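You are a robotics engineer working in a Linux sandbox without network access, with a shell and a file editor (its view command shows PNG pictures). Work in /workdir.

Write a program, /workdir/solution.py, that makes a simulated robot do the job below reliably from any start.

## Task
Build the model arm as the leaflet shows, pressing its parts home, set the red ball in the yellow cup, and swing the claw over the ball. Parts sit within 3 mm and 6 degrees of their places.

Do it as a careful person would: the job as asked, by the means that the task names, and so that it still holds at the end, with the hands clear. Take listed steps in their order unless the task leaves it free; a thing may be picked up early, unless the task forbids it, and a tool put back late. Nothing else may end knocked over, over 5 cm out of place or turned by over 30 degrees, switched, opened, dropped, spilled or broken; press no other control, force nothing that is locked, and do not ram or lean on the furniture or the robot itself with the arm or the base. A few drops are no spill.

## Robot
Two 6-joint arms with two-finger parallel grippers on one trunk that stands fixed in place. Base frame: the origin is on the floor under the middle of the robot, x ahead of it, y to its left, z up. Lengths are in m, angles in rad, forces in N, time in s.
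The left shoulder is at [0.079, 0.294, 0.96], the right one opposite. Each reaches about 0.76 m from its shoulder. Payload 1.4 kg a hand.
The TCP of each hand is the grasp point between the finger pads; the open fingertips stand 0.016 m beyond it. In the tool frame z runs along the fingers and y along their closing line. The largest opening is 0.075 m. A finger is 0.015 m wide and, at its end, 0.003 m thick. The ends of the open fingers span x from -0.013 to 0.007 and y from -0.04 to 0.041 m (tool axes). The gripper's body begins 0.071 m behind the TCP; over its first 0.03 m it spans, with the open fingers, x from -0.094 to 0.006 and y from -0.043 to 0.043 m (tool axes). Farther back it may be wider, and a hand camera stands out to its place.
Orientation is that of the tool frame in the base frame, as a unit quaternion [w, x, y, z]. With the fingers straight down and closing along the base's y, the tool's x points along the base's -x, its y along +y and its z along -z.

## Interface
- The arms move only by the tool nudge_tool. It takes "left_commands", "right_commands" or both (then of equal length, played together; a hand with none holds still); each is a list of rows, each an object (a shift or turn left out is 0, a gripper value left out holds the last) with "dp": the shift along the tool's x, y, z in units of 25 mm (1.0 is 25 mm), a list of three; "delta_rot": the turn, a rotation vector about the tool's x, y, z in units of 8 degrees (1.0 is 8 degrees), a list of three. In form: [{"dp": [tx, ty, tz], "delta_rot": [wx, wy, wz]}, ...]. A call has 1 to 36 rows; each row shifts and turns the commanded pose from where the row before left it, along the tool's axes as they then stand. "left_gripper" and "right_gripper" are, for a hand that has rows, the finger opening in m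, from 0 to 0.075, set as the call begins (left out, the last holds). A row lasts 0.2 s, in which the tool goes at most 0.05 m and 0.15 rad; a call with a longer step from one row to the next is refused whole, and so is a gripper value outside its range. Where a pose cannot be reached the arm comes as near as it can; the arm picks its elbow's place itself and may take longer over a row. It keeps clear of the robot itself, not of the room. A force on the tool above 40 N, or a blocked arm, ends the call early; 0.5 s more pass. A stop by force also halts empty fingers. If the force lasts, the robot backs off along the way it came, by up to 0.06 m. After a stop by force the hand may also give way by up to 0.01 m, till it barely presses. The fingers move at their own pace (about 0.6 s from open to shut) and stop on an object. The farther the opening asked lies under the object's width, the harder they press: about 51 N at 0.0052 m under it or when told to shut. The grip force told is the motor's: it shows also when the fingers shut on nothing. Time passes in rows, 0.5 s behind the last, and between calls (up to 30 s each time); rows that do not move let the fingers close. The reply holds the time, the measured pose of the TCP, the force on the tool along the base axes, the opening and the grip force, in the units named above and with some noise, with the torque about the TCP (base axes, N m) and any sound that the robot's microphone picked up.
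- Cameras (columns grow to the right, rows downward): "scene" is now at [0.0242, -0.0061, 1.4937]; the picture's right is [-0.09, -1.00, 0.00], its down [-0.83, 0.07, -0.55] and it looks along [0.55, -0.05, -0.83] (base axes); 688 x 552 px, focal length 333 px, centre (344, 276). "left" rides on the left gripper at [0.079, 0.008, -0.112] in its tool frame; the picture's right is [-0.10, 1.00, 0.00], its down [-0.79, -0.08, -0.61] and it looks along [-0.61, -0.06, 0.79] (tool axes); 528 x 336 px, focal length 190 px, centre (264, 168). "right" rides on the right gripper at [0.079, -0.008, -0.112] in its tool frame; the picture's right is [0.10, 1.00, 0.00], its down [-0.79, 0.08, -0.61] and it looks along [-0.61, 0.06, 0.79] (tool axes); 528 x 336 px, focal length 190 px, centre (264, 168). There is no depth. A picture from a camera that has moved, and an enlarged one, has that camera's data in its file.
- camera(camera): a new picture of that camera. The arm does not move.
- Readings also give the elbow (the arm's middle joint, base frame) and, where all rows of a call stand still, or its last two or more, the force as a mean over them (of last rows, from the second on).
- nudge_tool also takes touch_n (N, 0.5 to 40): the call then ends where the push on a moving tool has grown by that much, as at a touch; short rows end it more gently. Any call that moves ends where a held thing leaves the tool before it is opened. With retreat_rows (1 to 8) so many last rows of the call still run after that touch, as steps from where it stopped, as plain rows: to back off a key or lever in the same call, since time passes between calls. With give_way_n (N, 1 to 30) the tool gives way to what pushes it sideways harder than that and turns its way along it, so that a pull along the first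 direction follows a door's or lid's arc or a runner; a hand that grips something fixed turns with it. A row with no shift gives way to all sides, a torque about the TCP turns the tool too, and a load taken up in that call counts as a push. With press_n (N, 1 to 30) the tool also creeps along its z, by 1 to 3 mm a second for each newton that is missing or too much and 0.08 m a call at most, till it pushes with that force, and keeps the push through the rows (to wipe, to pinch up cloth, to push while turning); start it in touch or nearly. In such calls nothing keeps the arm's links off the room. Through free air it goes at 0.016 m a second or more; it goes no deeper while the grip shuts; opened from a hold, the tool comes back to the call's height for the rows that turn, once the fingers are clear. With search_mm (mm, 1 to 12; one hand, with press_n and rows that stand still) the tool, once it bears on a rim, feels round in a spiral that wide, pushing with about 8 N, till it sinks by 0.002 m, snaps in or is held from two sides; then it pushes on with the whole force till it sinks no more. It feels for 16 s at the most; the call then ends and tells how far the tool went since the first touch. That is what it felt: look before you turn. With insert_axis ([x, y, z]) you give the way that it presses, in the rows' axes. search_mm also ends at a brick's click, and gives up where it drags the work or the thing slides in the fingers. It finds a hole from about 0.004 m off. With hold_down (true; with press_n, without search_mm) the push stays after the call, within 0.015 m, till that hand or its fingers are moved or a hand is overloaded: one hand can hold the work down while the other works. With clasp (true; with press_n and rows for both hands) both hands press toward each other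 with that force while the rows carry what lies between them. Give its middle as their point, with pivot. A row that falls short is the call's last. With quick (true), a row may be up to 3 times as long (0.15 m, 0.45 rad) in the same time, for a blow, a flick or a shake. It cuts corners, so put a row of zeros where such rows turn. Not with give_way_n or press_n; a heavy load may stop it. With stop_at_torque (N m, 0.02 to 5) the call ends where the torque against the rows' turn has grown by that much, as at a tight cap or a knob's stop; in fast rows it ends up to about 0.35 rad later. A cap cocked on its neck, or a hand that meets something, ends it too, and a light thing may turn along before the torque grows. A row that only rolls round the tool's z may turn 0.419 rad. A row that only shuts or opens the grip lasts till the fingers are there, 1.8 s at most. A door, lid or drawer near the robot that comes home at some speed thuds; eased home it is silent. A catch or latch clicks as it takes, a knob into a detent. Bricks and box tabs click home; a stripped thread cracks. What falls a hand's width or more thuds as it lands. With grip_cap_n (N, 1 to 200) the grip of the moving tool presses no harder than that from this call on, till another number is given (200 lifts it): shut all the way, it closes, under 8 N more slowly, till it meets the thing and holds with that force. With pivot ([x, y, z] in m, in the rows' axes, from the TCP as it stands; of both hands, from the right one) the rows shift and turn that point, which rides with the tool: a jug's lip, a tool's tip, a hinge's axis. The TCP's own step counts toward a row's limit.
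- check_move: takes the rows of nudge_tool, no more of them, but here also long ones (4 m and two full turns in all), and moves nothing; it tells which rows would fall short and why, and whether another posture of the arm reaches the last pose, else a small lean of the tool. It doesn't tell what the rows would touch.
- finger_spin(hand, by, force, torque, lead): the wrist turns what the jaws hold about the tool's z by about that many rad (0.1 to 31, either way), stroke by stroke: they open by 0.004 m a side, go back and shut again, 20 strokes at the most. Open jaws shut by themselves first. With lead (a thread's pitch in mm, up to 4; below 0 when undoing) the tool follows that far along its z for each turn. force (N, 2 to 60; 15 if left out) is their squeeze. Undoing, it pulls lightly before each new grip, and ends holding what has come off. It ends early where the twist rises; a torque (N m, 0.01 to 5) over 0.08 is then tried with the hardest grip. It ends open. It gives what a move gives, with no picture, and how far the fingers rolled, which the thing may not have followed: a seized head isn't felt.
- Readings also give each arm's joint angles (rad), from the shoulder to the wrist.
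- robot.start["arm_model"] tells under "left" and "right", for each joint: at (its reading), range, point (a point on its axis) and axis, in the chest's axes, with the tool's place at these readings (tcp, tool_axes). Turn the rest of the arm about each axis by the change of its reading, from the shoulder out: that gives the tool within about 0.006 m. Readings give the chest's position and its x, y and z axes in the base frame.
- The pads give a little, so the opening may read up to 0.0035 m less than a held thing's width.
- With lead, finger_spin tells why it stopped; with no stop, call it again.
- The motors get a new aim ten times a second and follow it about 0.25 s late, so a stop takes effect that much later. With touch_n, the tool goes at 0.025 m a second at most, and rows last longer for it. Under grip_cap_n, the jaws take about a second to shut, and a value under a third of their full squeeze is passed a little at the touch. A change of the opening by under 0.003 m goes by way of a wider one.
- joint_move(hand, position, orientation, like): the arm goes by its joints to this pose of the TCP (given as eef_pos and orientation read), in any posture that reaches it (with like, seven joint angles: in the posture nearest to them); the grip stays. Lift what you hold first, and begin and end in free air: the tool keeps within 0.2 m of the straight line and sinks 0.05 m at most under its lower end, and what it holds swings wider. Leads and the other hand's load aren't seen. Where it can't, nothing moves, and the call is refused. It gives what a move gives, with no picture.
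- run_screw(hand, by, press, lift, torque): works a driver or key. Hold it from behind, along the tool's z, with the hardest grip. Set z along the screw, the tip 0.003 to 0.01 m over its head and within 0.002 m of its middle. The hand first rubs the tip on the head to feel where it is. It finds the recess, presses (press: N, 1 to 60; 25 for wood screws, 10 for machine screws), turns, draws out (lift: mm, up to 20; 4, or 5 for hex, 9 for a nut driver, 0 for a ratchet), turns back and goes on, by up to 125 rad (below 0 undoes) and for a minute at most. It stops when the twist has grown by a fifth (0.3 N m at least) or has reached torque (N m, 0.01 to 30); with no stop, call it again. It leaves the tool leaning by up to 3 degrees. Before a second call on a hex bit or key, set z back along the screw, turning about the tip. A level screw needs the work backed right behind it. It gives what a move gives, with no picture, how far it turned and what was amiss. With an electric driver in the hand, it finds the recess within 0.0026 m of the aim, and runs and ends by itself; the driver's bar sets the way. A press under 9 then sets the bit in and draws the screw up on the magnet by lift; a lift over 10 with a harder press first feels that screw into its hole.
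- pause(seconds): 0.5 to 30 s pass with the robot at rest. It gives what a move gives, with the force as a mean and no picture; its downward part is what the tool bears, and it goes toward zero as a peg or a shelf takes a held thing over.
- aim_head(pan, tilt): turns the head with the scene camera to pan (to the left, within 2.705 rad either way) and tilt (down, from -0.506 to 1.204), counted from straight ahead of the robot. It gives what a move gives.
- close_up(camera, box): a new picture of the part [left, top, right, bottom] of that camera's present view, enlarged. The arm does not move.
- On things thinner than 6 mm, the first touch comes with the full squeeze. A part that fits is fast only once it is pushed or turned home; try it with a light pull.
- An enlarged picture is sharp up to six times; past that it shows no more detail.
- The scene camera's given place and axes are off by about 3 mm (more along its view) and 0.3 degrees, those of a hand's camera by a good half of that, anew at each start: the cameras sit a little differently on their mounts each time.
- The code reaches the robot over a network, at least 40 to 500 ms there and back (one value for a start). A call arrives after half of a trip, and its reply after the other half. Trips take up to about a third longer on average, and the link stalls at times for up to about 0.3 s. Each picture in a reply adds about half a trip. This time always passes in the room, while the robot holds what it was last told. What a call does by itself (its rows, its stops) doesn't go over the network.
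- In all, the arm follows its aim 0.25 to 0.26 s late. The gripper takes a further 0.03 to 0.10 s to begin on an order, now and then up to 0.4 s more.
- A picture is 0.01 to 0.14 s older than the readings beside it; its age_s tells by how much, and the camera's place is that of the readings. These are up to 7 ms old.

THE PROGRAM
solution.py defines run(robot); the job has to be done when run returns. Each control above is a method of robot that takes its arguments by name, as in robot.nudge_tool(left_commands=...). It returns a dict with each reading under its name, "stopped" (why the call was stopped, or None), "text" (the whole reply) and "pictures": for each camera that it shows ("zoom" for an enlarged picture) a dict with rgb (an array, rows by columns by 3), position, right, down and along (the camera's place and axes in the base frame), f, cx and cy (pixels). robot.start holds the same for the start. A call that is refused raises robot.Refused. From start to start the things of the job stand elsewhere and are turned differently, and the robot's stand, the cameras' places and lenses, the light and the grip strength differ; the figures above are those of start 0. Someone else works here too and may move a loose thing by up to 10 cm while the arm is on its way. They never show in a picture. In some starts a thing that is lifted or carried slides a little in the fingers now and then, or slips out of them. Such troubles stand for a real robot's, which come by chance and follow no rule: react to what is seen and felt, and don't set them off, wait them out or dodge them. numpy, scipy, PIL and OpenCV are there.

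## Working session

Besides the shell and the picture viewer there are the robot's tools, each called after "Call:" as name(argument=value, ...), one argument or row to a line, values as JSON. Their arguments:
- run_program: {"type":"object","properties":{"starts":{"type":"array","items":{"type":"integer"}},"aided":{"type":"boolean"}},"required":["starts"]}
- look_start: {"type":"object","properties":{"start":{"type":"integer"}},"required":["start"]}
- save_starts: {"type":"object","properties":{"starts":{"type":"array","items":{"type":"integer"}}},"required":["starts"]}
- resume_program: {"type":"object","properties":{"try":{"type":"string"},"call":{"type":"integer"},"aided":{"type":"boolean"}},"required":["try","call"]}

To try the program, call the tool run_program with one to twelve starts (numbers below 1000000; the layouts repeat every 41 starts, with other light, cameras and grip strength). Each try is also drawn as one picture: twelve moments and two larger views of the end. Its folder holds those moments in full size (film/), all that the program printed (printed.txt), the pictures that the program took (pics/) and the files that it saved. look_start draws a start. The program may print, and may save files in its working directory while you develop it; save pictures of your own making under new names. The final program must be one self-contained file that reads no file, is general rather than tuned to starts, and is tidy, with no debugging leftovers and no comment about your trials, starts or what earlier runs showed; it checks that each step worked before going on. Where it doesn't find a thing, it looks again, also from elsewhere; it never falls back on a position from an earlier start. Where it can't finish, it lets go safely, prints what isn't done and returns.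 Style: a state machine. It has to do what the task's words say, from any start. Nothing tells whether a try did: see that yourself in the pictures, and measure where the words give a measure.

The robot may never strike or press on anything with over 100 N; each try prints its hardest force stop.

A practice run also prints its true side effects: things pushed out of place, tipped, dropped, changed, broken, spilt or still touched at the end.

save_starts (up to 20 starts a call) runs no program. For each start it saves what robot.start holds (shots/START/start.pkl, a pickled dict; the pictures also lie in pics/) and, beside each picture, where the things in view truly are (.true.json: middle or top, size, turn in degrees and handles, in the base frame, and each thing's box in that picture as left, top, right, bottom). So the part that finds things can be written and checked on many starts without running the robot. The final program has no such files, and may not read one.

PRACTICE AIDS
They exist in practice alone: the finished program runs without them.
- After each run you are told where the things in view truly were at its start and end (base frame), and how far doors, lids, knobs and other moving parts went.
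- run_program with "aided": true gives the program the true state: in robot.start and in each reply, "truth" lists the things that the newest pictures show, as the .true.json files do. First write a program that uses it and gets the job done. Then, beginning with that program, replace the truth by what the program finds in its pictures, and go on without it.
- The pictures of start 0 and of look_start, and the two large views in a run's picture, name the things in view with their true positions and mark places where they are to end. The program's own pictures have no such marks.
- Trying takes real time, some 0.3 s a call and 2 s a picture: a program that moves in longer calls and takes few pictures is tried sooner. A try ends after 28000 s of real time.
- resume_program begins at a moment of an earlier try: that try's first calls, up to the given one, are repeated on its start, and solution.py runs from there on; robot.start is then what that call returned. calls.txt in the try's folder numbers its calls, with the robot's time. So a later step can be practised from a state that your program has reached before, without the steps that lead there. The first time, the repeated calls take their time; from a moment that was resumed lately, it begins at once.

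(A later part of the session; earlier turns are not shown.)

```bash
cd /workdir; cat src/f_arm.py src/g_world.py
```

```text
# ---------------------------------------------------------------------------------------------
# One arm: soft joints with friction, whose true angles differ from their readings
# ---------------------------------------------------------------------------------------------

SHOULDER = np.eye(6)[1]


class Trouble(Exception):
    """A step did not go as expected; the text says what was seen or felt."""


class Arm:
    """The error of the readings is tracked by a Kalman filter that pictures from the hand correct.

    Its state: a lasting and a passing error of each joint, and the shift of the whole arm.
    """

    STIFFNESS = np.array([80, 80, 80, 10, 10, 10.0])
    FRICTION = np.array([12.5, 27, 18, 22, 21, 18]) * 1e-3
    MOST_SAG = np.array([3, 50, 50, 50, 30, 20]) * 1e-3
    FLEX = np.array([0, 0.03, 0.035, 0.07, 0.11, 0.08])
    PLAY = np.array([0.0043, 0, 0, 0, 0, 0])
    JERKINESS = np.array([1.2, 1.5, 1.2, 0.8, 0.8, 0.4])
    LASTING_ERROR = np.array([0.8, 1.0, 1.0, 2.0, 2.0, 2.0]) * DEG
    PASSING_ERROR = np.array([0.25, 0.35, 0.45, 0.9, 0.9, 0.9]) * DEG
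    JITTER = np.array([1.0, 1.0, 1.0, 2.5, 2.5, 2.5]) * 1e-3

    def __init__(self, robot, hand):
        self.robot, self.hand = robot, hand
        self.chain = Chain(robot.start, hand)
        self.error, self.sight = np.zeros(15), np.array(robot.start["pictures"]["scene"]["along"])
        self.forget()
        self.sag = np.array([0, -3, -3, 1, 0, -1]) * 1e-3
        self.band = self.FRICTION.copy()
        self.aim = self.read = self.chain.solve(self.told(robot.start))[0]
        self.take(robot.start)
        self.camera = View(robot.start["pictures"][hand])
        self.mount = inverse(self.told(robot.start)) @ self.camera.T
        self.load, self.grip = None, None

    def forget(self):
        """The head, by which things are placed, errs most along its line of sight."""
        self.doubt = np.diag(np.r_[self.LASTING_ERROR, self.PASSING_ERROR, [3.5 * MM] * 3] ** 2)
        self.doubt[12:, 12:] += np.outer(self.sight, self.sight) * (8 * MM) ** 2

    def told(self, reply):
        w, *axis = reply[self.hand + "_orientation"]
        return pose(reply[self.hand + "_eef_pos"], rot(unit(np.array(axis, float)) * 2 * np.arctan2(norm(axis), w)))

    def take(self, reply):
        self.reply, self.opening = reply, reply[self.hand + "_width"]
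        self.note(self.told(reply))

    def note(self, T):
        """Note the pose that the motors tell. The passing error fades with the way gone."""
        self.motors = self.chain.solve(shifted(T, self.chain.shift))[0]
        strain = self.aim - self.motors
        read = self.motors - self.FLEX * strain - self.PLAY * np.tanh(strain / 0.01)
        way = norm(read - self.read)
        keep = np.repeat([1.0, np.exp(-way), 1.0], [6, 6, 3])
        fresh = (1 - np.exp(-2 * way)) * self.PASSING_ERROR ** 2 + min(way / 0.02, 1) * self.JITTER ** 2
        self.error = keep * self.error
        self.doubt = keep[:, None] * self.doubt * keep + np.diag(np.r_[np.zeros(6), fresh, np.zeros(3)])
        self.read = read

    @property
    def offset(self):
        return self.error[:6] + self.error[6:12]

    @property
    def q(self):
        return self.read + self.offset

    @property
    def T(self):
        return self.chain.forward(self.q)

    @property
    def held(self):
        return self.load.at(self.T @ self.grip)

    def bodies(self, q, opening):
        """The gripper and the forearm, as obstacles for the other arm."""
        return gripper(self.chain.forward(q), opening) + [Body("limb", LIMB, pose(at)) for at in self.chain.spine(q)]

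    def sensitivity(self, point):
        return np.c_[np.tile(self.chain.jacobian(self.q, point), 2), np.eye(6, 3)]

    def scatter(self, point):
        """Covariance of the hand's pose, as a twist about point."""
        slope = self.sensitivity(point)
        return slope @ self.doubt @ slope.T + np.linalg.inv(spread(0.2, 0.05))

    def correct(self, seen, point, covariance):
        """Take in that the hand was seen at a pose, with that covariance about point."""
        scatter = self.scatter(point)
        gain = self.doubt @ self.sensitivity(point).T @ np.linalg.inv(scatter)
        self.doubt = self.doubt - gain @ (scatter - covariance) @ gain.T
        for _ in range(2):
            move = seen @ inverse(self.T)
            self.error = self.error + gain @ np.r_[apply(move, point) - point, rotvec(move[:3, :3])]
            self.chain.shift = self.error[12:]

    def picture(self, box):
        view = View(self.robot.close_up(camera=self.hand, box=box.tolist())["pictures"]["zoom"])
        mount = inverse(self.told(self.reply)) @ view.T
        if norm(gap(self.mount, mount) * (1, 1, 1, 0.15, 0.15, 0.15)) < 1 * MM:
            self.mount = between(self.mount, mount, 0.2)
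        self.note(view.T @ inverse(self.mount))
        view.T = self.T @ self.mount
        return view

    def send(self, aims, opening=None, **options):
        """Play the poses of these joint aims, one row each."""
        rows, last = [], self.chain.forward(self.aim)
        for aim in aims:
            start, end = last, self.chain.forward(aim)
            step = gap(start, end)
            count = int(max(norm(step[:3]) / 0.045, norm(step[3:]) / 0.14)) + 1
            for share in np.arange(1, count + 1) / count:
                here = between(start, end, share)
                local = inverse(last) @ here
                rows.append({"dp": (local[:3, 3] / 0.025).tolist(),
                             "delta_rot": (rotvec(local[:3, :3]) / (8 * DEG)).tolist()})
                last = here
        if opening is not None:
            options[self.hand + "_gripper"] = float(np.clip(opening, 0, 0.075))
        self.aim = aims[-1]
        for first in range(0, len(rows), 36):
            self.take(self.robot.nudge_tool(**{self.hand + "_commands": rows[first:first + 36]}, **options))
            if self.reply["stopped"]:
                self.aim = self.motors
                break
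        return self.reply["stopped"]

    def play(self, aims, opening=None):
        """Aim the joints, as far as they can follow; it is trouble if the arm is stopped."""
        aims = np.clip(aims, self.chain.limits[:, 0] + 0.01, self.chain.limits[:, 1] - 0.01)
        aims[:, 2] = np.maximum(aims[:, 2], 0.42)
        stopped = self.send(aims, opening)
        if stopped:
            raise Trouble(f"the {self.hand} arm was stopped: {stopped}")

    def leads(self, path):
        """For true joint angles, the aims that lead each joint by its friction, and the last way of each."""
        last, side, aims = self.read, np.zeros(6), []
        for goal in np.array(path) - self.offset:
            side = np.where(np.abs(goal - last) < 1e-9, 0, np.clip(side + (goal - last) / 0.0005, -1, 1))
            aims.append(goal + self.sag + self.band * side)
            last = goal
        return aims, side

    def follow(self, path, opening=None):
        """Go through true joint angles, come to rest without strain, and learn from how far each joint missed."""
        aims, side = self.leads(path)
        begin, goal = self.read, path[-1] - self.offset
        self.play(aims + aims[-1:] * min(len(aims), 2) + [goal + self.sag], opening)
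        miss, asked = np.clip(goal - self.read, -0.02, 0.02), (goal - begin) * side
        stuck = (self.read - begin) * side < np.minimum(0.3 * asked, 0.001)
        change = (asked > 0.0012) * np.where(stuck, side * np.clip(asked, 0.002, 0.005), 0.5 * miss)
        self.sag = np.clip(self.sag + 0.6 * change, -self.MOST_SAG, self.MOST_SAG)
        self.band = np.clip(self.band + 0.4 * change * side, 0.5 * self.FRICTION, 1.8 * self.FRICTION)

    def line(self, goal, speed=0.012, start=None):
        """Joint angles along the straight line to a pose."""
        start = self.T if start is None else start
        step = gap(start, goal)
        count = int(max(norm(step[:3]) / speed, norm(step[3:]) / (6 * speed))) + 1
        path, room = self.chain.solve(np.array([between(start, goal, (i + 1) / count) for i in range(count)]))
        if room.min() < -0.08:
            raise Trouble(f"the {self.hand} arm cannot reach that far")
        return path

    def go(self, goal, speed=0.012, opening=None):
        self.follow(self.line(goal, speed), opening)

    def miss(self, q, goal, local):
        """What is wanting at these joint angles: at a point that rides with the tool, and in turn."""
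        T = self.chain.forward(q)
        return np.r_[apply(goal, local) - apply(T, local), gap(T, goal)[3:]]

    def least_move(self, q, goal, local, within, prices=JERKINESS):
        """The small move toward a pose that is worth making, given that each joint moves in jerks."""
        miss = self.miss(q, goal, local) / within
        slope = self.chain.jacobian(q, apply(goal, local)) / within[:, None]
        best = (np.inf, None)
        for used in itertools.product((0, 1), repeat=6):
            move = np.linalg.solve((slope * used).T @ (slope * used) + 100 * np.eye(6), (slope * used).T @ miss)
            cost = ((miss - slope @ move) ** 2).sum() + prices @ used
            best = (cost, move) if cost < best[0] else best
        return best[1]

    def trim(self, goal, within, tries=3):
        """Bring the tool to a pose by small moves."""
        for _ in range(tries):
            move = self.least_move(self.q, goal, np.zeros(3), within)
            if not move.any():
                return
            self.follow([self.q + move])

    def dropped(self, q, local, height):
        """The joint angles at which the shoulder alone has brought a point of the tool to a height."""
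        q = q.copy()
        for _ in range(2):
            point = apply(self.chain.forward(q), local)
            q[1] += (height - point[2]) / self.chain.jacobian(q, point)[2, 1]
        return q

    def line_up(self, goal, local, within, tries=6):
        """Hover so that the shoulder alone will lower the tool onto a pose. Tells how far the tool had to go."""
        height, begin = apply(goal, local)[2], apply(self.T, local)
        for _ in range(tries):
            landed = self.dropped(self.q, local, height)
            hover = landed + self.least_move(landed, goal, local, within, self.JERKINESS * (1 - SHOULDER))
            hover[1] = self.q[1]
            if not 2 * MM < apply(self.chain.forward(hover), local)[2] - height < 9 * MM:
                hover = self.dropped(hover, local, height + 5.5 * MM)
            if np.allclose(hover, self.q):
                break
            self.follow([hover])
        return norm(apply(self.T, local) - begin)

    def bracing(self, point, force):
        """What the aims need on top, for a downward force on a point."""
        return self.chain.jacobian(self.q, point)[:3].T @ (-force * EZ) / self.STIFFNESS

    def lean(self, q, point, force):
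        """Bear down toward q with the shoulder, while the other joints stay stuck where they are."""
        self.play([q - self.offset + self.sag + self.band * SHOULDER + self.bracing(point, force)] * 2)

    def press(self, goal, point, force):
        """Bear down toward a pose with all joints."""
        self.play([self.leads([self.chain.solve(goal)[0]])[0][0] + self.bracing(point, force)] * 2)

    def relax(self, opening=None, rows=1):
        """Aim at where the arm is, so that it bears on nothing."""
        self.play([self.read + self.sag] * rows, opening)

    def jump(self, q):
        """Go by the joints through free air, which also tells exactly what the arm is aiming at."""
        T = shifted(self.chain.forward(q), -self.chain.shift)
        turn = rotvec(T[:3, :3])
        orientation = np.r_[np.cos(norm(turn) / 2), unit(turn) * np.sin(norm(turn) / 2)]
        reply = self.robot.joint_move(hand=self.hand, position=T[:3, 3].tolist(), orientation=orientation.tolist())
        self.aim = np.array(q, float)
        self.take(reply)
# ---------------------------------------------------------------------------------------------
# What is known of the desk
# ---------------------------------------------------------------------------------------------

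class World:
    """The desk's height, the things that lie loose on it, and the model as far as it is built."""

    def __init__(self):
        self.floor, self.least_score = 0.74, 0.5
        self.loose, self.carried, self.clutter = [], [], []
        self.model, self.unseen, self.refuted = {}, [], []

    def missing(self):
        """The kinds of the things that are not accounted for, large ones first."""
        names = ["leaflet", "board"] + [step.kind for step in STEPS]
        for body in self.loose + self.carried + list(self.model.values())[2:]:
            names.remove(body.name)
        return sorted(names, key=list(KINDS).index)

    def bodies(self, without=None):
        return [body for body in self.loose + list(self.model.values()) if body is not without]

    def scene(self, without=None, extra=()):
        return Scene(self.bodies(without) + self.clutter + list(extra), self.floor)

    def tower(self):
        """The turntable and all that turns with it."""
        names = ["turntable"]
        for step in STEPS:
            if step.parent in names and step.name in self.model:
                names.append(step.name)
        return [self.model[name] for name in names]

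    def swing(self):
        """The angle from the cup to the claw, about the turntable's axis."""
        return yaw_of(inverse(self.model["base"].T) @ self.model["turntable"].T)

    def turn_tower(self, motion):
        for body in self.tower():
            body.T = motion @ body.T

    def move_model(self, motion):
        for body in self.model.values():
            body.T = motion @ body.T

    def seat(self, step):
        return self.model[step.parent].T @ step.seat

    def to_do(self):
        return [step for step in STEPS if step.name not in self.model]

    def imagined(self, steps=(), swing=None):
        """A copy of the world with more parts on the model, or with the claw swung elsewhere."""
        world = copy.copy(self)
        world.model = {name: body.at(body.T) for name, body in self.model.items()}
        for step in steps:
            world.model[step.name] = Body(step.kind, KINDS[step.kind].shape, world.seat(step))
        if swing is not None:
            world.turn_tower(twist(np.r_[0, 0, 0, EZ * (swing - self.swing())], self.model["turntable"].T[:3, 3]))
        return world
```

```bash
cd /workdir; cat src/h_survey.py src/i_plan.py
```

```text
# ---------------------------------------------------------------------------------------------
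# Finding things on the desk
# ---------------------------------------------------------------------------------------------

PLAINER = {"ball": 0.2, "cup": 0.12, "board": 0.15, "leaflet": 0.12}
PLATES = {"board": (np.array([0.195, 0.1]), 0.0), "base": (np.array([0.15, 0.08]), 16 * MM)}


def tiles(view, region, floor):
    """Boxes of a view whose enlargements together show a region (x0, x1, y0, y1) of the desk."""
    corners = np.array(list(itertools.product(region[:2], region[2:], (floor, floor + 0.06))))
    low, high = np.clip([view.project(corners).min(0) - 8, view.project(corners).max(0) + 8], 0, view.size)
    size = view.size / np.clip(norm(corners.mean(0) - view.eye) / view.f / (0.55 * MM), 1, 6)
    counts = np.maximum(np.ceil((high - low - 8) / (size - 2)).astype(int), 1)
    low = np.minimum(low, view.size - size)
    return [np.r_[corner, corner + size] for corner in itertools.product(*map(np.linspace, low, high - size, counts))]


def level_view(views, floor, region, pixel=0.5 * MM):
    """Pictures from one eye, redrawn as one that looks straight down on a region."""
    eye = views[0].eye
    size = (int((region[3] - region[2]) / pixel), int((region[1] - region[0]) / pixel))
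    level = View({"rgb": np.zeros((*size[::-1], 3)), "position": eye, "right": -EY, "down": -EX, "along": -EZ,
                  "f": (eye[2] - floor) / pixel,
                  "cx": (region[3] - eye[1]) / pixel, "cy": (region[1] - eye[0]) / pixel})
    for view in views:
        lenses = [np.array([[v.f, 0, v.centre[0]], [0, v.f, v.centre[1]], [0, 0, 1]]) for v in (level, view)]
        warp = lenses[0] @ level.T[:3, :3].T @ view.T[:3, :3] @ np.linalg.inv(lenses[1])
        covered = cv2.warpPerspective(np.ones(view.rgb.shape[:2], np.uint8), warp, size, flags=cv2.INTER_NEAREST) > 0
        level.rgb[covered] = cv2.warpPerspective(view.rgb, warp, size, flags=cv2.INTER_CUBIC,
                                                 borderMode=cv2.BORDER_REPLICATE)[covered]
    return level


def template(kind, rest, eye):
    """Edge samples of a resting shape that show from about the direction of eye."""
    bearing = int(np.rint(np.arctan2(eye[1], eye[0]) / (20 * DEG))) % 18
    slope = int(np.rint(np.arctan2(norm(eye[:2]), eye[2]) / (20 * DEG)))
    key = (rest.tobytes(), bearing, slope)
    if key not in kind.outlines:
        turn = rot(EZ * bearing * 20 * DEG) @ rot(EY * slope * 20 * DEG)
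        view = View({"rgb": np.zeros((1, 1, 3)), "position": 0.9 * turn[:, 2], "right": turn[:, 1],
                     "down": turn[:, 0], "along": -turn[:, 2], "f": 1500, "cx": 0, "cy": 0})
        outline = Outline(view, [Body("", kind.shape, rest)], most=300, clip=False)
        total = np.cumsum(np.minimum(outline.weight, 0.5) - 0.22)
        some = np.searchsorted(total, (np.arange(90) + 0.5) / 90 * total[-1])
        kind.outlines[key] = (outline.points[some], outline.out[some], polarity_of(outline)[some])
    return kind.outlines[key]


def mirrored(body):
    """The body turned by half a turn where it lies."""
    return body.at(twist(np.r_[0, 0, 0, np.pi * EZ], body.middle) @ body.T)


class Finder:
    """Looks for things of the kit in a level view of a region."""

    SHRINK = 3

    def __init__(self, views, world, region, blinds=()):
        self.world, self.region, self.blinds, self.tried = world, np.array(region), list(blinds), {}
        self.view = level_view(views, world.floor, self.region + (-0.05, 0.1, -0.08, 0.06))
        self.maps = EdgeMaps(self.view, self.SHRINK)
        some = np.mgrid[:self.view.size[0]:9, :self.view.size[1]:9].reshape(2, -1).T
        seen = self.view.rgb[some[:, 1], some[:, 0]]
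        bare = seen.any(1) & (self.view.cast(world.bodies() + self.blinds, some)[1] == DESK_COLOUR).all(1)
        self.gain = log_colour(np.median(seen[bare], axis=0)) - log_colour(DESK_COLOUR)

    def places(self, kind, rest):
        """Likely poses of a shape that rests in one way on the desk, with their scores."""
        view, shape, floor = self.view, kind.shape, self.world.floor
        pool = int(shape.radius / 0.06) + 1
        cell = pool * self.SHRINK * (view.eye[2] - floor) / view.f
        yaws = 1 if len(kind.turns) > 1 and rest[2, 2] ** 2 > 0.9 else int(2.2 * shape.radius / cell)
        turns = [rot(EZ * 2 * np.pi * i / yaws) for i in range(yaws)]
        if kind is KINDS["leaflet"]:
            turns = [turn for turn in turns if turn[0, 1] > 0.75]
        heights = apply(rest, shape.edges[:, :3])[:, 2] if len(shape.edges) else np.array([0.9, 1.1]) * shape.ball
        level = heights.mean()
        radius = int(np.clip(0.7 * (view.eye[2] - floor) / heights.std(), 10, 60))
        windows, stride, found = self.maps.windows(pool, radius), 2 * radius * cell, []
        for x, y in itertools.product(*(np.linspace(low, high, 2 * int((high - low) / stride) + 3)[1::2]
                                        for low, high in self.region.reshape(2, 2))):
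            foot, scores = np.array([x, y, floor]), []
            for turn in turns:
                points, out, polarity = template(kind, rest, (view.eye - foot) @ turn)
                points = points @ turn.T + foot
                pixels = view.project(points)
                normals = view.project(points + 1e-4 * out @ turn.T) - pixels
                scores.append(self.maps.scores(windows, pool, pixels, normals, polarity))
            best = np.max(scores, axis=0)
            for row, column in zip(*np.nonzero((best == cv2.dilate(best, np.ones((7, 7)))) & (best > 0.15))):
                pixel = view.project(foot + level * EZ) + (np.array([column, row]) - radius) * self.SHRINK * pool
                turn = turns[np.argmax([score[row, column] for score in scores])]
                found.append((best[row, column], pose(view.on_plane(pixel, floor + level) - level * EZ, turn) @ rest))
        return found

    def raised(self, body):
        """The body moved along the line of sight onto the board or the base, if it is seen on one."""
        sight = self.view.eye - body.middle
        for other, (half, top) in ((other, PLATES[other.name]) for other in self.world.bodies()
                                   if other.name in PLATES and body.name not in PLATES):
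            lift = sight * (other.T[2, 3] + top - self.world.floor) / sight[2]
            if (np.abs(apply(inverse(other.T), body.middle + lift)[:2]) < half).all():
                return body.at(shifted(body.T, lift))
        return body

    def settle(self, body, others, rise=0.3):
        """Fit a body to the picture, letting it lean if that matches clearly better. Gives its score too."""
        big = body.shape.radius > 0.15
        reaches = (24, 16, 12, 9, 6, 4, 3) if body.shape.radius > 0.1 else (14, 9, 6, 4, 3)
        fit = Fit([self.view], [body], others, body.middle, spread((6, 6, rise), (0.1, 0.1, 6)), reaches)
        if 0.15 < fit.match < 0.8 and not big and len(KINDS[body.name].turns) == 1:
            leaning = Fit([self.view], [body], others, body.middle, spread((6, 6, 3), (8, 8, 8)),
                          (14, 12, 9, 6, 4, 3), fit.step)
            fit = leaning if leaning.match > fit.match + 0.1 else fit
        body = body.at(fit.motion @ body.T)
        return fit.match * likeness(self.view, body, others, self.gain) ** 0.5 + PLAINER.get(body.name, 0), body

    def credit(self, body):
        """Less is believed of a find in front of the leaflet's drawings, or where a closer look showed none."""
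        leaflets = [other for other in self.world.loose if other.name == "leaflet"]
        drawn = (self.view.cast(leaflets, self.view.project(skin(body)))[2] >= 0).mean()
        refuted = any(norm(body.middle - place) < 15 * MM for place in self.world.refuted)
        return (1 - 0.25 * drawn ** 2) * (0.72 if refuted else 1)

    def search(self, name, rests, wanted=6, rise=0.3):
        """The body of a kind that matches best among those not yet known, with its score."""
        kind, known = KINDS[name], self.world.bodies() + self.blinds
        blocks = [other for other in known if other.name not in PLATES]
        scene = Scene(blocks)
        for rest in rests:
            if (name, rest.tobytes()) not in self.tried:
                self.tried[name, rest.tobytes()] = self.places(kind, rest)
        places = sorted(itertools.chain(*(self.tried[name, rest.tobytes()] for rest in rests)), key=lambda p: -p[0])
        middles = np.array([apply(T, kind.shape.middle) for _, T in places]).reshape(-1, 3)
        hiding = self.view.cast(blocks + self.world.clutter, self.view.project(middles))[0]
        shows = hiding > np.linalg.norm(middles - self.view.eye, axis=1) - 0.02
        rough = []
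        for score, T in itertools.islice(itertools.compress(places, shows), 60 * wanted):
            body = self.raised(Body(name, kind.shape, T))
            near = [other for _, other, there in rough if norm(there.middle - body.middle) < 25 * MM]
            if len(near) < 10 and all(np.abs((T - other) * (0.03, 0.03, 0.03, 1)).max() > 7 * MM for other in near):
                free = name in PLATES or scene.leaves_room(body, 5 * MM)
                score *= (likeness(self.view, body, known, self.gain) ** 0.5 * self.credit(body)) if free else 0
                rough.append((score, T, body))
                if sum(entry[0] > 0.08 for entry in rough) > 4 * wanted:
                    break
        starts = [body for score, _, body in sorted(rough, key=lambda entry: -entry[0])[:wanted] if score > 0]
        if name == "jaw":
            starts = [Body(name, kind.shape, other.T @ seat) for other in known if other.name == "board"
                      for seat in STAND_SEATS] + starts
        best = (0.0, None)
        for body in starts:
            ways = [body, mirrored(body)] if name in ("base", "board", "controller") else [body]
            for score, found in (self.settle(way, known, rise) for way in ways):
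                score *= self.credit(found)
                if score > best[0] and (name in PLATES or scene.leaves_room(found, 3 * MM)):
                    best = (score, found)
            if best[0] > 0.66:
                break
        return best

    def find(self, name, usual):
        """A body of a kind: clearly in its usual way of resting, or else in any, with growing effort."""
        rests = KINDS[name].rests
        least = self.world.least_score
        for wanted, enough in ((6, 0.55),) if usual else ((14, 0.56), (70, least), (70, least)):
            score, body = self.search(name, rests[:1] if usual else rests, wanted)
            if score >= enough and name not in ("orange", "blue", "green"):
                return body
            if score >= enough:
                evidence, body = self.named(body)
                if evidence > 0.4 or score > 0.58:
                    return body
                self.world.refuted.append(body.middle)
            elif enough == least:
                break
        return None

    def named(self, body):
        """A motor is told from the others, and its ends apart, by the colour of its hub."""
        known = self.world.bodies() + self.blinds
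        taken = [other.name for other in known] + [load.name for load in self.world.carried]
        names = [name for name in (("orange",) if body.name == "orange" else ("blue", "green")) if name not in taken]
        ways = [self.settle(Body(name, KINDS[name].shape, T), known)[1]
                for name in names for T in (body.T, mirrored(body).T)]
        return max(((hub_evidence(self.view, way, known), way) for way in ways), key=lambda pair: pair[0])

    def find_model(self):
        """Place the base with all that is on it, and read how the turntable stands."""
        world = self.world
        fixed = [body for body in world.model.values() if body not in world.tower()] if world.model else []
        fit = fixed and Fit([self.view], fixed, world.loose + world.tower(), fixed[0].middle,
                            spread((5, 5, 0.1), (0.05, 0.05, 3)), (14, 9, 6, 4, 3))
        if fit and fit.matches[0] > 0.55:
            world.move_model(fit.motion)
        else:
            model, world.model = world.model, {}
            score, base = self.search("base", KINDS["base"].rests, rise=0.3 if model else 10)
            world.model = model
            if score < 0.35:
                raise Trouble("the base is not to be seen")
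            if model:
                world.move_model(base.T @ inverse(model["base"].T))
            else:
                world.floor = base.T[2, 3]
                world.model = {"base": base,
                               "turntable": Body("turntable", KINDS["turntable"].shape, base.T @ TURNTABLE_AXIS)}
        tower, axis = world.tower(), world.model["turntable"].T[:3, 3]
        others = [body for body in world.bodies() if body not in tower]
        best, now = None, world.swing()
        for angle in [0] + sorted(np.arange(-45, 56, 10) - now / DEG, key=abs):
            fit = Fit([self.view], tower, others, axis, spread(0.05, (0.02, 0.02, 20)), (14, 9, 6, 4, 3, 3),
                      np.r_[0, 0, 0, EZ * angle * DEG])
            best = fit if best is None or fit.match > best.match else best
            if best.match > 0.8:
                break
        world.turn_tower(best.motion)

    def find_clutter(self):
        """Large dark things that are not of the kit, as blocks to keep clear of."""
        view, world, step = self.view, self.world, 6
        small = cv2.blur(view.rgb, (step, step))[::step, ::step]
        light = (log_colour(small) - log_colour(DESK_COLOUR) - self.gain).max(2)
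        dark = cv2.morphologyEx(((light < -0.6) & small.any(2)).astype(np.uint8), cv2.MORPH_OPEN, np.ones((4, 4)))
        rows, columns = np.nonzero(dark)
        known = view.cast(world.bodies(), np.c_[columns, rows] * float(step))[2] >= 0
        dark[rows[known], columns[known]] = 0
        dark = cv2.morphologyEx(cv2.morphologyEx(dark, cv2.MORPH_OPEN, np.ones((4, 4))), cv2.MORPH_CLOSE, np.ones((5, 5)))
        parts = Scene([body for body in world.loose if KINDS[body.name].holds])
        world.clutter = []
        for contour in cv2.findContours(dark, cv2.RETR_EXTERNAL, cv2.CHAIN_APPROX_SIMPLE)[0]:
            if cv2.contourArea(contour) > 200:
                outline = cv2.approxPolyDP(cv2.convexHull(contour), 1, True)[:, 0] * step
                foot, shape = view.on_plane(outline, world.floor), Shape()
                shape.hull(np.r_[foot, foot + 0.035 * EZ] / MM, "black")
                block = Body("clutter", shape.done(), np.eye(4))
                if parts.clearance(block) > -5 * MM:
                    world.clutter.append(block)

    def sighting(self, body):
        """A known body as it shows now: as it was if it is hidden, and None if it is gone."""
        others = self.world.bodies(body)
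        if colours(self.view, body, others)[2] < 0.6 or not self.view.inside(self.view.project(body.middle), 40):
            return body
        score, found = self.settle(body, others)
        return found if score > 0.38 else None

    def find_missing(self, ways=(True, False)):
        for usual in ways:
            for name in self.world.missing():
                found = self.find(name if name in self.world.missing() else "blue", usual)
                self.world.loose += [found] if found else []

    def find_strays(self):
        """The parts that only sit on the model and do not show there. Those found elsewhere are loose again."""
        world, unseen = self.world, []
        for step in reversed(STEPS):
            if step.name in world.model and not step.snaps and not self.sighting(world.model[step.name]):
                found = self.find(step.kind, False)
                if found:
                    del world.model[step.name]
                    world.loose.append(found)
                else:
                    unseen.append(step.name)
        return unseen

    def survey(self):
        """Check all that is known against the picture, and search for what is missing."""
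        world = self.world
        world.clutter = []
        self.find_model()
        for body in list(world.loose):
            found = self.sighting(body)
            if found:
                body.T = found.T
            elif body.name != "leaflet":
                world.loose.remove(body)
        for usual in (True, False):
            self.find_missing([usual])
            self.find_clutter()
        world.unseen = self.find_strays()
# ---------------------------------------------------------------------------------------------
# Planning: clearance, grasps and ways through the air
# ---------------------------------------------------------------------------------------------

class Scene:
    """Obstacles above a floor, kept as one table of planes."""

    FAR = 0.04

    def __init__(self, bodies, floor=-np.inf):
        self.floor, self.planes, spheres = floor, [], []
        for body in bodies:
            for solid in body.shape.solids:
                normals = solid["normals"] @ body.T[:3, :3].T
                self.planes.append(np.c_[normals, solid["offsets"] + normals @ body.T[:3, 3]])
                top = apply(body.T, solid["corners"])[:, 2].max() + solid["fillet"]
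                spheres.append([*apply(body.T, solid["middle"]), solid["radius"], top])
        self.spheres = np.array(spheres).reshape(-1, 5)
        self.skin = np.concatenate([np.c_[skin(body), body.shape.skin[:, 3]] for body in bodies] + [np.zeros((0, 4))])

    def above(self, level):
        """Only the obstacles that stand out over a level."""
        scene, tall = copy.copy(self), self.spheres[:, 4] > level
        scene.floor, scene.planes = -np.inf, list(itertools.compress(self.planes, tall))
        scene.spheres, scene.skin = self.spheres[tall], self.skin[self.skin[:, 2] + self.skin[:, 3] > level]
        return scene

    def distance(self, points, radii=0.0):
        """Least distance of some small spheres from the obstacles."""
        middle = points.mean(0)
        span = np.linalg.norm(points - middle, axis=1).max() + np.max(radii) + self.FAR
        near = np.flatnonzero(np.linalg.norm(self.spheres[:, :3] - middle, axis=1) < self.spheres[:, 3] + span)
        least = min(self.FAR, (points[:, 2] - radii).min() - self.floor)
        if len(near):
            planes = np.concatenate([self.planes[i] for i in near])
            firsts = np.cumsum([0] + [len(self.planes[i]) for i in near[:-1]])
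            heights = np.maximum.reduceat(planes[:, :3] @ points.T - planes[:, 3:], firsts)
            least = min(least, (heights - radii).min())
        return least

    def clearance(self, body):
        least = self.distance(skin(body), body.shape.skin[:, 3])
        near = self.skin[((self.skin[:, :3] - body.middle) ** 2).sum(1) < (body.shape.radius + 0.03) ** 2]
        if len(near):
            least = min(least, (body.shape.distance(apply(inverse(body.T), near[:, :3])) - near[:, 3]).min())
        return least

    def leaves_room(self, body, slack):
        cores = apply(body.T, [solid["middle"] for solid in body.shape.solids])
        return self.distance(cores) > 0 and self.clearance(body) > -slack

    def hand_clearance(self, T, opening):
        """Clearance of a gripper, with more allowed for the parts far from its fingertips."""
        return min(self.clearance(body) - allowance
                   for body, allowance in zip(gripper(T, opening), (0, 0, 4 * MM, 5 * MM)))

    def arm_clearance(self, chain, q):
        return self.distance(chain.spine(q), LIMB.ball)


def backed(T, distance):
    """The tool drawn back along its fingers."""
    T = T.copy()
    T[..., :3, 3] -= distance * T[..., :3, 2]
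    return T


def raised(T, height):
    T = T.copy()
    T[..., 2, 3] += height
    return T


def outer(T, share=1.0):
    """The pose from which a grasp is approached."""
    return raised(backed(T, share * 0.03), share * 0.02)


def reach_cost(chain, poses, rise=12 * MM, least=0.06):
    """Cost of working at each pose, by the room that the joints have left there and above."""
    q, room = chain.solve(np.array([poses, raised(poses, rise), outer(poses)]))
    room = room.min(0)
    cost = 3 * np.maximum(1 - room / 0.3, 0) ** 2 + 0.1 * np.abs(q[0, ..., 5]) + 1.5 * (1 + poses[..., 2, 2]) ** 2
    return np.where(room > least, cost, np.inf)


def squeeze_cost(clearance, least=1 * MM):
    return np.inf if clearance < least else 4 * max(1 - clearance / (7 * MM), 0) ** 2


class Hold:
    """A grasp of a part that is at a pose, with the tool's pose T and what it costs an arm there."""

    def __init__(self, arm, grasp, part, T, cost=0.0, gape=None):
        self.arm, self.grasp, self.part, self.T, self.cost, self.gape = arm, grasp, part, T, cost, gape

    def check(self, scene, itself, gaps):
        """Add the cost of passing the obstacles, for the best of the gaps beside the part."""
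        T, best = raised(self.T, 2.5 * MM), np.inf
        least = -1.5 * MM if self.grasp.taken else 1 * MM
        beside = scene.above((itself.skin[:, 2] - itself.skin[:, 3]).min() + 4 * MM)
        for spare, price in gaps:
            if price >= best:
                break
            gape = min(self.grasp.width + 2 * spare, 0.075)
            price += 0.5 * squeeze_cost(scene.hand_clearance(T, gape), least)
            cost = 0.0
            for share in (0, 0.4, 1.0):
                if price + cost < best:
                    cost = max(cost, squeeze_cost(beside.hand_clearance(outer(T, share), gape), least))
            if price + cost < best and itself.hand_clearance(self.T, gape) > least:
                best, self.gape = price + cost, gape
        if best < np.inf and scene.arm_clearance(self.arm.chain, self.arm.chain.solve(self.T)[0]) < least:
            best = np.inf
        self.cost += best


class Manner:
    """How a part may be held: the gaps beside it, and the leans and swivels of the tool, each with a cost.

    A tool that is askew squares the part to its pads as it shuts, and lets it settle as it opens.
    """

    def __init__(self, gaps, leans=(0,), swivels=(0,)):
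        self.gaps = [(spare * MM, cost) for spare, cost in gaps]
        self.askew = [(rot(EX * lean * DEG), rot(EZ * swivel * DEG), abs(lean) / 8 + abs(swivel) / 10)
                      for lean, swivel in itertools.product(leans, swivels)]


TAKING = Manner([(9, 0.0), (5, 0.8)], (0, -12, 12), (0, -20, 20))
LAYING = Manner([(9, 0.0), (5, 0.4), (3, 1.0)], (0, -14, 14))
FITTING = Manner([(9, 0.0), (5, 0.4), (3, 1.0)])
PASSING_GAPS = (6 * MM, 9 * MM)


def lowest(shape, T):
    return (apply(T, shape.skin[:, :3])[:, 2] - shape.skin[:, 3]).min()


def best_hold(arm, grasp, kind, T, scene, manner, rise=12 * MM):
    """The best way to have a part at T in a grasp, or None."""
    if (T @ grasp.T)[2, 2] > -0.2 and len(kind.turns) == 1:
        return None
    askew = manner.askew if len(kind.turns) == 1 and kind.shape.radius < 0.08 else manner.askew[:1]
    ways = [(T @ turn, *each) for turn in kind.turns for each in askew]
    tools = np.array([part @ grasp.T for part, *_ in ways])
    for tool, (_, lean, swivel, _) in zip(tools, ways):
        tip = apply(tool, 10 * MM * EZ)
        tool[:3, :3] = swivel @ tool[:3, :3] @ lean
        tool[:3, 3] = tip - 10 * MM * tool[:3, 2]
    costs = reach_cost(arm.chain, tools, rise, 0.02 if grasp.taken else 0.06) + [each[-1] for each in ways]
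    costs[tools[:, 2, 2] > -0.4] = np.inf
    best = None
    for index in np.argsort(costs):
        if costs[index] >= (best.cost - 0.2 if best else np.inf):
            break
        part, tool = ways[index][0], tools[index]
        if manner is LAYING:
            tool = raised(tool, lowest(kind.shape, part) - lowest(kind.shape, tool @ inverse(grasp.T)))
        hold = Hold(arm, grasp, part, tool, costs[index])
        hold.check(scene, Scene([Body("", kind.shape, part)]), manner.gaps)
        if hold.cost < (best.cost if best else np.inf):
            best = hold
    return best


def eased(corners, stride=0.085):
    """Joint angles along a chain of straight legs, with a gentle start and end."""
    corners = np.array(corners)
    lengths = np.abs(np.diff(corners, axis=0) * (1, 1, 1, 0.7, 0.7, 0.65)).max(1) + 1e-9
    marks = np.r_[0, np.cumsum(lengths)]
    count = int(marks[-1] / stride) + 3
    pace = np.minimum(np.minimum(np.arange(count), np.arange(count)[::-1]) + 1, 3.0)
    stops = np.cumsum(pace) / pace.sum() * marks[-1]
    return np.array([np.interp(stops, marks, corners[:, joint]) for joint in range(6)]).T


def way(arm, goal, scene):
    """A path of joint angles to the goal on which the arm and its load keep clear of the scene."""
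    def clearance(q):
        T = arm.chain.forward(q)
        least = min(scene.hand_clearance(T, arm.opening), scene.arm_clearance(arm.chain, q))
        return min(least, scene.clearance(arm.load.at(T @ arm.grip))) if arm.load else least

    def lifted(q, by):
        return np.clip(q + by, arm.chain.limits[:, 0] + 0.08, arm.chain.limits[:, 1] - 0.08)

    lifts = np.array([(0, 0, 0, 0, 0, 0), (0, -0.12, 0, 0.06, 0, 0), (0, -0.28, 0.08, 0.1, 0, 0),
                      (0, -0.5, 0.22, 0.15, 0, 0), (0, -0.8, 0.45, 0.15, 0, 0)])
    ends = np.array([arm.q, goal])
    at_ends = np.array([clearance(q) for q in ends]) - 1 * MM
    best = (-np.inf, None)
    for first, second in sorted(itertools.product(range(len(lifts)), repeat=2), key=sum):
        corners = [arm.q, lifted(arm.q, lifts[first]), lifted(goal, lifts[second]), goal]
        samples, worst = eased(corners, 0.05), np.inf
        for q in samples[np.argsort(np.arange(len(samples)) % 5)]:
            wanted = min(0.025, *(at_ends + 0.05 * np.linalg.norm(ends - q, axis=1)))
            worst = min(worst, clearance(q) - wanted)
            if worst <= best[0]:
                break
        if worst > best[0]:
            best = (worst, corners)
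        if worst >= 0:
            break
    if best[0] < -0.02:
        raise Trouble(f"there is no free way for the {arm.hand} arm")
    return eased(best[1])
```

```bash
cd /workdir; cat src/j_skills.py
```

```text
# ---------------------------------------------------------------------------------------------
# What a hand can do
# ---------------------------------------------------------------------------------------------

PARKED = np.array([-1.02, 0.31, 1.51, 1.33, 1.57, -1.02])
ROUGH = np.r_[1.3 * MM, 1.3 * MM, 1.3 * MM, 2.5 * DEG, 2.5 * DEG, 2.5 * DEG]
FINE = np.r_[0.55 * MM, 0.55 * MM, 0.1 * MM, 1.8 * DEG, 1.8 * DEG, 1.0 * DEG]
FIRM_GRIP, SLID_GRIP = ((1.3, 2, 1.3), (1, 1.5, 1)), ((8, 2, 8), (2, 20, 2))
SWING_SLACK = 0.5 * DEG
FEELERS = np.array([(0, 0, 0), (0, 0, 0), (1, 0, 0), (-1, 0, 0), (0, 1, 0), (0, -1, 0)]) * 1.5 * MM


def locate(view, bodies, others, centre, scatter):
    """The fit of bodies whose place in a picture is uncertain by scatter."""
    lever, prior = centre - view.eye, np.linalg.inv(scatter)
    fit = Fit([view], bodies, others, centre, prior, (12, 7, 4, 3))
    if fit.match < 0.7:
        blur = 3.5 * np.sqrt(np.linalg.eigvalsh(scatter[:3, :3])[-1]) / norm(lever)
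        turn = search_turn(view, bodies, others, np.clip(blur, 2.5 * DEG, 9 * DEG))
        second = Fit([view], bodies, others, centre, prior, (20, 12, 7, 4, 3), np.r_[np.cross(turn, lever), turn])
        fit = second if second.match > fit.match + 0.02 else fit
    return fit


def around(point, radius):
    return point + radius * np.array([EX, -EX, EY, -EY])


class Hand(Arm):
    """An arm that sees and handles the things of a world."""

    def __init__(self, robot, hand, world):
        super().__init__(robot, hand)
        self.world, self.partner = world, None
        self.parked, self.gape = False, 0.075
        self.grasp, self.first_grip, self.load_match = None, None, 1.0

    def other_arm(self):
        other = self.partner
        return [] if other.parked else other.bodies(other.q, other.opening) + ([other.held] if other.load else [])

    def blinds(self):
        """What of the robot can hide things from this hand's camera."""
        return gripper(self.T, self.opening, FINGER)[:3] + [body for body in self.other_arm() if body.name not in KINDS]

    def travel(self, goal, opening=None):
        self.parked = False
        q = self.chain.solve(goal)[0] if goal.ndim == 2 else goal
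        self.follow(way(self, q, self.world.scene(extra=self.other_arm())), opening)

    def park(self):
        if not self.parked:
            self.travel(PARKED)
            self.jump(PARKED)
            self.parked = True

    def first_free(self, poses, opening):
        """The first of some poses that is within reach and clear of things, or else the last."""
        scene = self.world.scene()
        return next((T for T in poses if self.chain.solve(T)[1] > 0.04 and scene.hand_clearance(T, opening) > 8 * MM),
                    poses[-1])

    def look(self, points, margin):
        """A picture from the hand, enlarged to show the points."""
        camera, middle = self.camera, points.mean(0)
        camera.T = self.T @ self.mount
        pixels = np.clip(camera.project(points), 0, camera.size)
        margin += 2 * np.sqrt(np.trace(self.scatter(middle)[:3, :3]))
        margin *= camera.f / norm(middle - camera.eye)
        size = np.clip(((np.ptp(pixels, axis=0) + 2 * margin) / camera.size).max(), 1 / 3, 0.85) * camera.size
        corner = np.clip((pixels.min(0) + pixels.max(0) - size) / 2, 0, camera.size - size)
        return self.picture(np.r_[corner, corner + size])

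    def find_self(self, view, bodies, centre):
        """Correct where the hand is taken to be, by known bodies in its picture."""
        bodies = [body for body in bodies if body.name != "leaflet"]
        others = [body for body in self.world.bodies() if body not in bodies] + ([self.held] if self.load else [])
        scatter = self.scatter(centre)
        fit = locate(view, bodies, others + self.blinds(), centre, scatter)
        surprise = fit.step @ np.linalg.solve(scatter + np.linalg.inv(spread(2, 1)), fit.step)
        if fit.match < 0.3 or surprise > 30:
            self.forget()
            raise Trouble(f"the {self.hand} camera does not show things where they were seen")
        self.correct(inverse(fit.motion) @ self.T, centre, np.linalg.inv(fit.information))
        view.T = self.T @ self.mount

    def find_part(self, part):
        """Look at a loose part and its surroundings, and correct its pose."""
        view = self.look(skin(part), 30 * MM)
        self.find_self(view, self.world.bodies(), part.middle)
        fit = locate(view, [part], self.blinds() + self.world.bodies(part), part.middle,
                     np.linalg.inv(spread((3, 3, 1), (1.5, 1.5, 4))))
        if fit.match < 0.42 or norm(fit.step[:3]) > 10 * MM:
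            self.world.loose.remove(part)
            self.world.refuted.append(part.middle)
            raise Trouble(f"the {part.name} is not where it was seen")
        part.T = fit.motion @ part.T

    def find_load(self, view):
        """Correct how the load lies in the fingers, where it may have slid or turned."""
        T, others = self.T, self.blinds() + self.world.bodies()
        taken = self.load.at(T @ self.first_grip)

        def fitted(prior, start):
            return Fit([view], [taken], others, T[:3, 3], spread(*prior, T[:3, :3]), (12, 7, 4, 3),
                       np.r_[T[:3, :3] @ start[:3], T[:3, :3] @ start[3:]])

        fit = firm = fitted(FIRM_GRIP, gap(np.eye(4), self.grip @ inverse(self.first_grip)))
        if firm.match < min(0.6, self.load_match - 0.1):
            for x, z, turn in sorted(itertools.product((0, -5, 5), (0, 5, 10), (0, -8, 8, -18, 18, -30, 30)), key=norm):
                slid = fitted(SLID_GRIP, np.array([x * MM, 0, z * MM, 0, turn * DEG, 0]))
                fit = slid if slid.match > max(fit.match + 0.03, firm.match + 0.12) else fit
                if fit.match > min(0.7, self.load_match - 0.05):
                    break
        self.grip, self.load_match = inverse(T) @ fit.motion @ taken.T, fit.match
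        self.first_grip = self.first_grip if fit is firm else self.grip
        if fit.match < 0.25:
            raise Trouble(f"the {self.load.name} does not show in the {self.hand} hand")

    def look_at_load(self, place=None):
        """A picture of the load near the fingers, and of a place; the grip is corrected by it."""
        if self.has_lost_load():
            raise Trouble(f"the {self.load.name} has left the {self.hand} hand")
        points = skin(self.held)
        points = np.r_[points[np.linalg.norm(points - self.T[:3, 3], axis=1) < 0.075], around(self.T[:3, 3], 0.02)]
        view = self.look(points if place is None else np.r_[points, around(place, 0.035)], 15 * MM)
        self.find_load(view)
        return view

    def find_model(self, view, centre):
        """Correct the hand's pose and the turntable's angle by a picture of the model."""
        world = self.world
        tower, axis = world.tower(), world.model["turntable"].T[:3, 3]
        self.find_self(view, [body for body in world.model.values() if body not in tower[1:]], centre)
        others = [body for body in world.bodies() if body not in tower] + ([self.held] if self.load else [])
        fit = Fit([view], tower, others + self.blinds(), axis, spread(0.01, (0.01, 0.01, 3)), (24, 12, 7, 4, 3))
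        if fit.match > 0.3:
            world.turn_tower(fit.motion)

    def find_seat(self, step):
        """Look at the load over its seat, and give the pose of that seat."""
        world = self.world
        seat, parent = world.seat(step), world.model[step.parent]
        view = self.look_at_load(seat[:3, 3])
        self.find_model(view, seat[:3, 3])
        if parent in world.tower():
            fit = Fit([view], [parent], self.blinds() + [self.held] + world.bodies(parent), seat[:3, 3],
                      spread(1.5, (0.5, 0.5, 0.7)), (12, 7, 4, 3))
            if fit.match < 0.3:
                raise Trouble(f"the {step.parent} does not show where it was")
            seat = fit.motion @ world.seat(step)
        if len(KINDS[step.kind].turns) > 1:
            seat = seat @ flat_pose(0, 0, 0, yaw_of(inverse(seat) @ self.held.T))
        return seat

    def shut_on(self, part, grasp):
        """The fingers centre and square the part; along the pads it stays as they found it."""
        off = gap(np.eye(4), inverse(part.T @ grasp.T) @ self.T) * (1, 0, 1, 0, 1, 0)
        self.play([self.aim], 0.0)
        if not -6 * MM < self.opening - grasp.width < 4 * MM:
            raise Trouble(f"the {self.hand} fingers shut to {self.opening / MM:.0f} mm on the {part.name}")
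        self.load, self.grasp, self.load_match = part, grasp, 1.0
        self.grip = self.first_grip = inverse(grasp.T @ pose(off[:3], rot(off[3:])))

    def has_lost_load(self):
        return self.load is not None and self.opening < self.grasp.width - 7 * MM

    def let_go(self, gape):
        self.relax(rows=2)
        self.play([self.aim], gape)
        self.load, self.gape = None, gape

    def pick(self, part, hold):
        tool = inverse(part.T) @ hold.T
        self.gape = hold.gape
        self.travel(self.first_free([outer(hold.T, share) for share in (2.2, 1.6, 1.0)], hold.gape), hold.gape)
        self.find_part(part)
        for share, within in ((0.6, ROUGH * (1.3, 1.3, 3, 1, 1, 1)), (0.0, ROUGH)):
            self.go(outer(part.T @ tool, share), 0.008 + 0.012 * share)
            self.find_part(part)
            self.trim(outer(part.T @ tool, share), within)
        self.shut_on(part, hold.grasp)
        self.world.loose.remove(part)
        self.world.carried.append(part)
        up = raised(self.T, 12 * MM)
        above = self.first_free([raised(up, 0.03), raised(up, 0.015), outer(up, 0.6)], self.opening)
        self.follow(np.r_[self.line(up, 0.004), self.line(above, 0.012, up)])
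        self.look_at_load()

    def hover(self, T, least):
        """Carry the load to above a pose of the tool."""
        self.travel(self.first_free([raised(T, least + more) for more in (0.03, 0.018, 0.008, 0)], self.opening))

    def lay_down(self, hold):
        part, place = self.load, hold.part[:3, 3]
        self.hover(hold.T, 12 * MM)
        for height in (7 * MM, 0.0):
            self.find_self(self.look_at_load(place), self.world.bodies(), place)
            goal = raised(hold.T @ inverse(self.grip @ hold.grasp.T), height)
            self.go(goal, 0.006)
            self.trim(goal, ROUGH * (2, 2, 1, 1, 1, 2), 2)
        self.press(raised(self.T, -1.5 * MM), place, 1.0)
        part.T = shifted(hold.part, (self.T[:3, 3] - goal[:3, 3]) * (1, 1, 0))
        self.let_go(hold.gape)
        self.world.carried.remove(part)
        self.world.loose.append(part)
        self.go(outer(self.T))
        self.find_part(part)

    def take_over(self, give, take):
        """Take the load out of the other hand."""
        giver = self.partner
        giver.travel(give.T)
        giver.look_at_load()
        part, self.gape = giver.load, take.gape
        part.T = giver.held.T
        self.travel(backed(part.T @ take.grasp.T, 0.06), take.gape)
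        scatter = self.scatter(part.middle) + giver.scatter(part.middle) + np.linalg.inv(spread(2, 1))
        for back in (0.025, 0.0, 0.0):
            view = self.look(skin(part), 20 * MM + 2 * np.sqrt(scatter[0, 0]))
            fit = locate(view, [part], self.blinds(), part.middle, scatter)
            if fit.match < 0.3:
                raise Trouble(f"the {part.name} does not show in the other hand")
            part.T, scatter = fit.motion @ part.T, np.linalg.inv(spread(2.5, 1.5))
            goal = backed(part.T @ take.grasp.T, back)
            if norm(gap(self.T, goal)[:3]) > 6 * MM:
                self.go(goal, 0.008)
            self.trim(goal, ROUGH, 2)
        self.shut_on(part, take.grasp)
        giver.let_go(give.gape)
        giver.go(backed(giver.T, 0.05), 0.008)
        giver.park()
        self.look_at_load()

    def align(self, step, feeler):
        """Hover with the holes of the load over their pegs; gives the pose of the seat."""
        within = FINE * (1, 1, 1, 1, 1, 8 if len(KINDS[step.kind].turns) > 1 else 1)
        for _ in range(5):
            seat = shifted(self.find_seat(step), feeler)
            goal, local = raised(seat, step.travel) @ inverse(self.grip), self.grip[:3, 3]
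            far = self.held.T[2, 3] > seat[2, 3] + step.travel + 10 * MM or norm(gap(self.T, goal)[3:]) > 6 * DEG
            if far:
                self.go(self.chain.forward(self.dropped(self.chain.solve(goal)[0], local,
                                                        seat[2, 3] + step.travel + 6 * MM)), 0.008)
            elif self.line_up(goal, local, within) < 1.5 * MM:
                break
        return seat

    def push_home(self, step, seat):
        """Let the load find its pegs, then press it down. Tells if it snapped in, or came down all the way."""
        def height():
            return self.held.T[2, 3] - seat[2, 3]

        def snapped():
            return "snap" in self.reply["text"]

        landing = self.dropped(self.q, self.grip[:3, 3], seat[2, 3] + step.travel - 2 * MM)
        for force in (0.0, 1.5, 3.0, 4.5):
            self.lean(landing, seat[:3, 3], min(force, step.force))
            if snapped() or height() < step.travel - 3.5 * MM:
                break
        else:
            return False
        force = 2.0
        while force <= step.force and not snapped():
            before = height()
            self.press(raised(seat, max(before - 5 * MM, 0)) @ inverse(self.grip), seat[:3, 3], force)
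            force += 2.0 * (before - height() < 1.5 * MM)
        return snapped() or (not step.snaps and height() < 1.5 * MM)

    def is_fast(self):
        """Try the load with a light pull."""
        before = self.T[2, 3]
        self.go(raised(self.T, 7 * MM), 0.004)
        return self.T[2, 3] - before < 2.5 * MM

    def fit_part(self, step, hold):
        """Press the load home on its seat, feeling round it if it stands on its pegs."""
        self.hover(hold.T, step.travel + 12 * MM)
        for feeler in FEELERS:
            if self.push_home(step, self.align(step, feeler)):
                break
            self.relax()
            seat = self.find_seat(step)
            if norm(gap(seat, self.held.T)[:3]) < 2.2 * MM and (not step.snaps or self.is_fast()):
                break
            self.go(raised(self.T, seat[2, 3] + step.travel + 6 * MM - self.held.T[2, 3]), 0.005)
        else:
            raise Trouble(f"the {step.name} does not go home")
        part = self.load
        self.let_go(hold.gape)
        self.world.carried.remove(part)
        part.T = self.world.seat(step)
        self.world.model[step.name] = part
        self.go(outer(self.T), 0.008)

    def inspect(self, step):
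        """Look at a part that has been let go. One that stands proud of its seat counts as loose again."""
        world, part = self.world, self.world.model[step.name]
        view = self.look(skin(part)[np.linalg.norm(skin(part) - self.T[:3, 3], axis=1) < 0.15], 25 * MM)
        self.find_model(view, part.middle)
        fits = [Fit([view], [part], self.blinds() + world.bodies(part), part.T[:3, 3], spread((2, 2, 4), 2),
                    (12, 7, 4, 3), np.r_[EZ * lift * MM, 0, 0, 0]) for lift in (0, 5, 10)]
        fit = max(fits, key=lambda fit: fit.match + 0.12 * (fit is fits[0]))
        if fit.match < 0.25:
            raise Trouble(f"the {step.name} does not show on its seat")
        if fit.step[2] > 3.5 * MM and not step.snaps:
            part.T = fit.motion @ part.T
            world.loose.append(world.model.pop(step.name))
            raise Trouble(f"the {step.name} stands {fit.step[2] / MM:.0f} mm above its seat")

    def push_boom(self, hold, end):
        """Straddle the boom with open fingers and push it round to an angle."""
        world, boom = self.world, self.world.model["boom"]

        def straddling(angle, aside=0.0):
            return world.imagined(swing=angle).model["boom"].T @ pose(EY * aside) @ hold.grasp.T

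        def check():
            view = self.look(around(apply(boom.T, (0.1, 0, 0)), 0.07), 20 * MM)
            self.find_model(view, self.T[:3, 3])
            self.find_self(view, list(world.model.values()), self.T[:3, 3])

        self.gape, play = hold.gape, (hold.gape - hold.grasp.width) / 2
        self.travel(self.first_free([outer(hold.T, share) for share in (1.6, 1.0)], hold.gape), hold.gape)
        for share in (0.5, 0.0):
            check()
            self.go(outer(straddling(world.swing()), share), 0.008)
        lead, side = -2 * MM, 0
        for _ in range(16):
            check()
            now = world.swing()
            if abs(end - now) < SWING_SLACK:
                break
            lead = lead + 0.1 * abs(end - now) if side == np.sign(end - now) and abs(end - now) < 3 * DEG else -2 * MM
            side = np.sign(end - now)
            goal = now + np.clip(end - now, -14 * DEG, 14 * DEG)
            poses = [straddling(angle, side * (play + min(lead, 6 * MM)))
                     for angle in np.linspace(now, goal, int(abs(goal - now) / (2 * DEG)) + 2)]
            self.follow(self.chain.solve(np.array(poses))[0])
            world.turn_tower(world.imagined(swing=goal).model["boom"].T @ inverse(boom.T))
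        self.go(straddling(world.swing()), 0.004)
        self.go(outer(straddling(world.swing())), 0.008)

    def look_over(self, spot, roll):
        """Search the desk round a spot for what is missing, from close by and with the hand rolled by an angle."""
        heading = rot(EZ * np.arctan2(*(spot - self.chain.points[0])[1::-1]))
        poses = [pose(spot + heading @ (-back, 0, 0.21), heading @ rot(EY * (np.pi - tilt * DEG)) @ rot(EZ * roll))
                 for back, tilt in ((0.0, 0), (0.03, 5), (0.06, 15), (0.1, 25))]
        scene = self.world.scene()
        poses = [T for T in poses if self.chain.solve(T)[1] > 0.06 and scene.hand_clearance(T, 0.075) > 0.025]
        if poses:
            self.partner.park()
            self.travel(poses[0], 0.075)
            self.find_self(self.look(around(spot, 0.15), 0.0), self.world.bodies(), spot)
            region = spot[[0, 0, 1, 1]] + (-0.17, 0.17, -0.17, 0.17)
            views = [self.picture(box) for box in tiles(self.camera, region, self.world.floor)]
            Finder(views, self.world, region, self.blinds()).find_missing()

    def withdraw(self):
        """Get clear of whatever the hand was at."""
        if self.has_lost_load():
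            self.world.carried.remove(self.load)
            self.load = None
        if self.parked:
            return
        if not self.load:
            self.relax(max(self.gape, self.opening), 4)
        ways = [raised(self.T, 0.035), raised(self.T, 0.015)] if self.load else [outer(self.T), backed(self.T, 0.03)]
        for T in ways:
            if self.chain.solve(T)[1] > -0.05:
                return self.go(T, 0.008)
```

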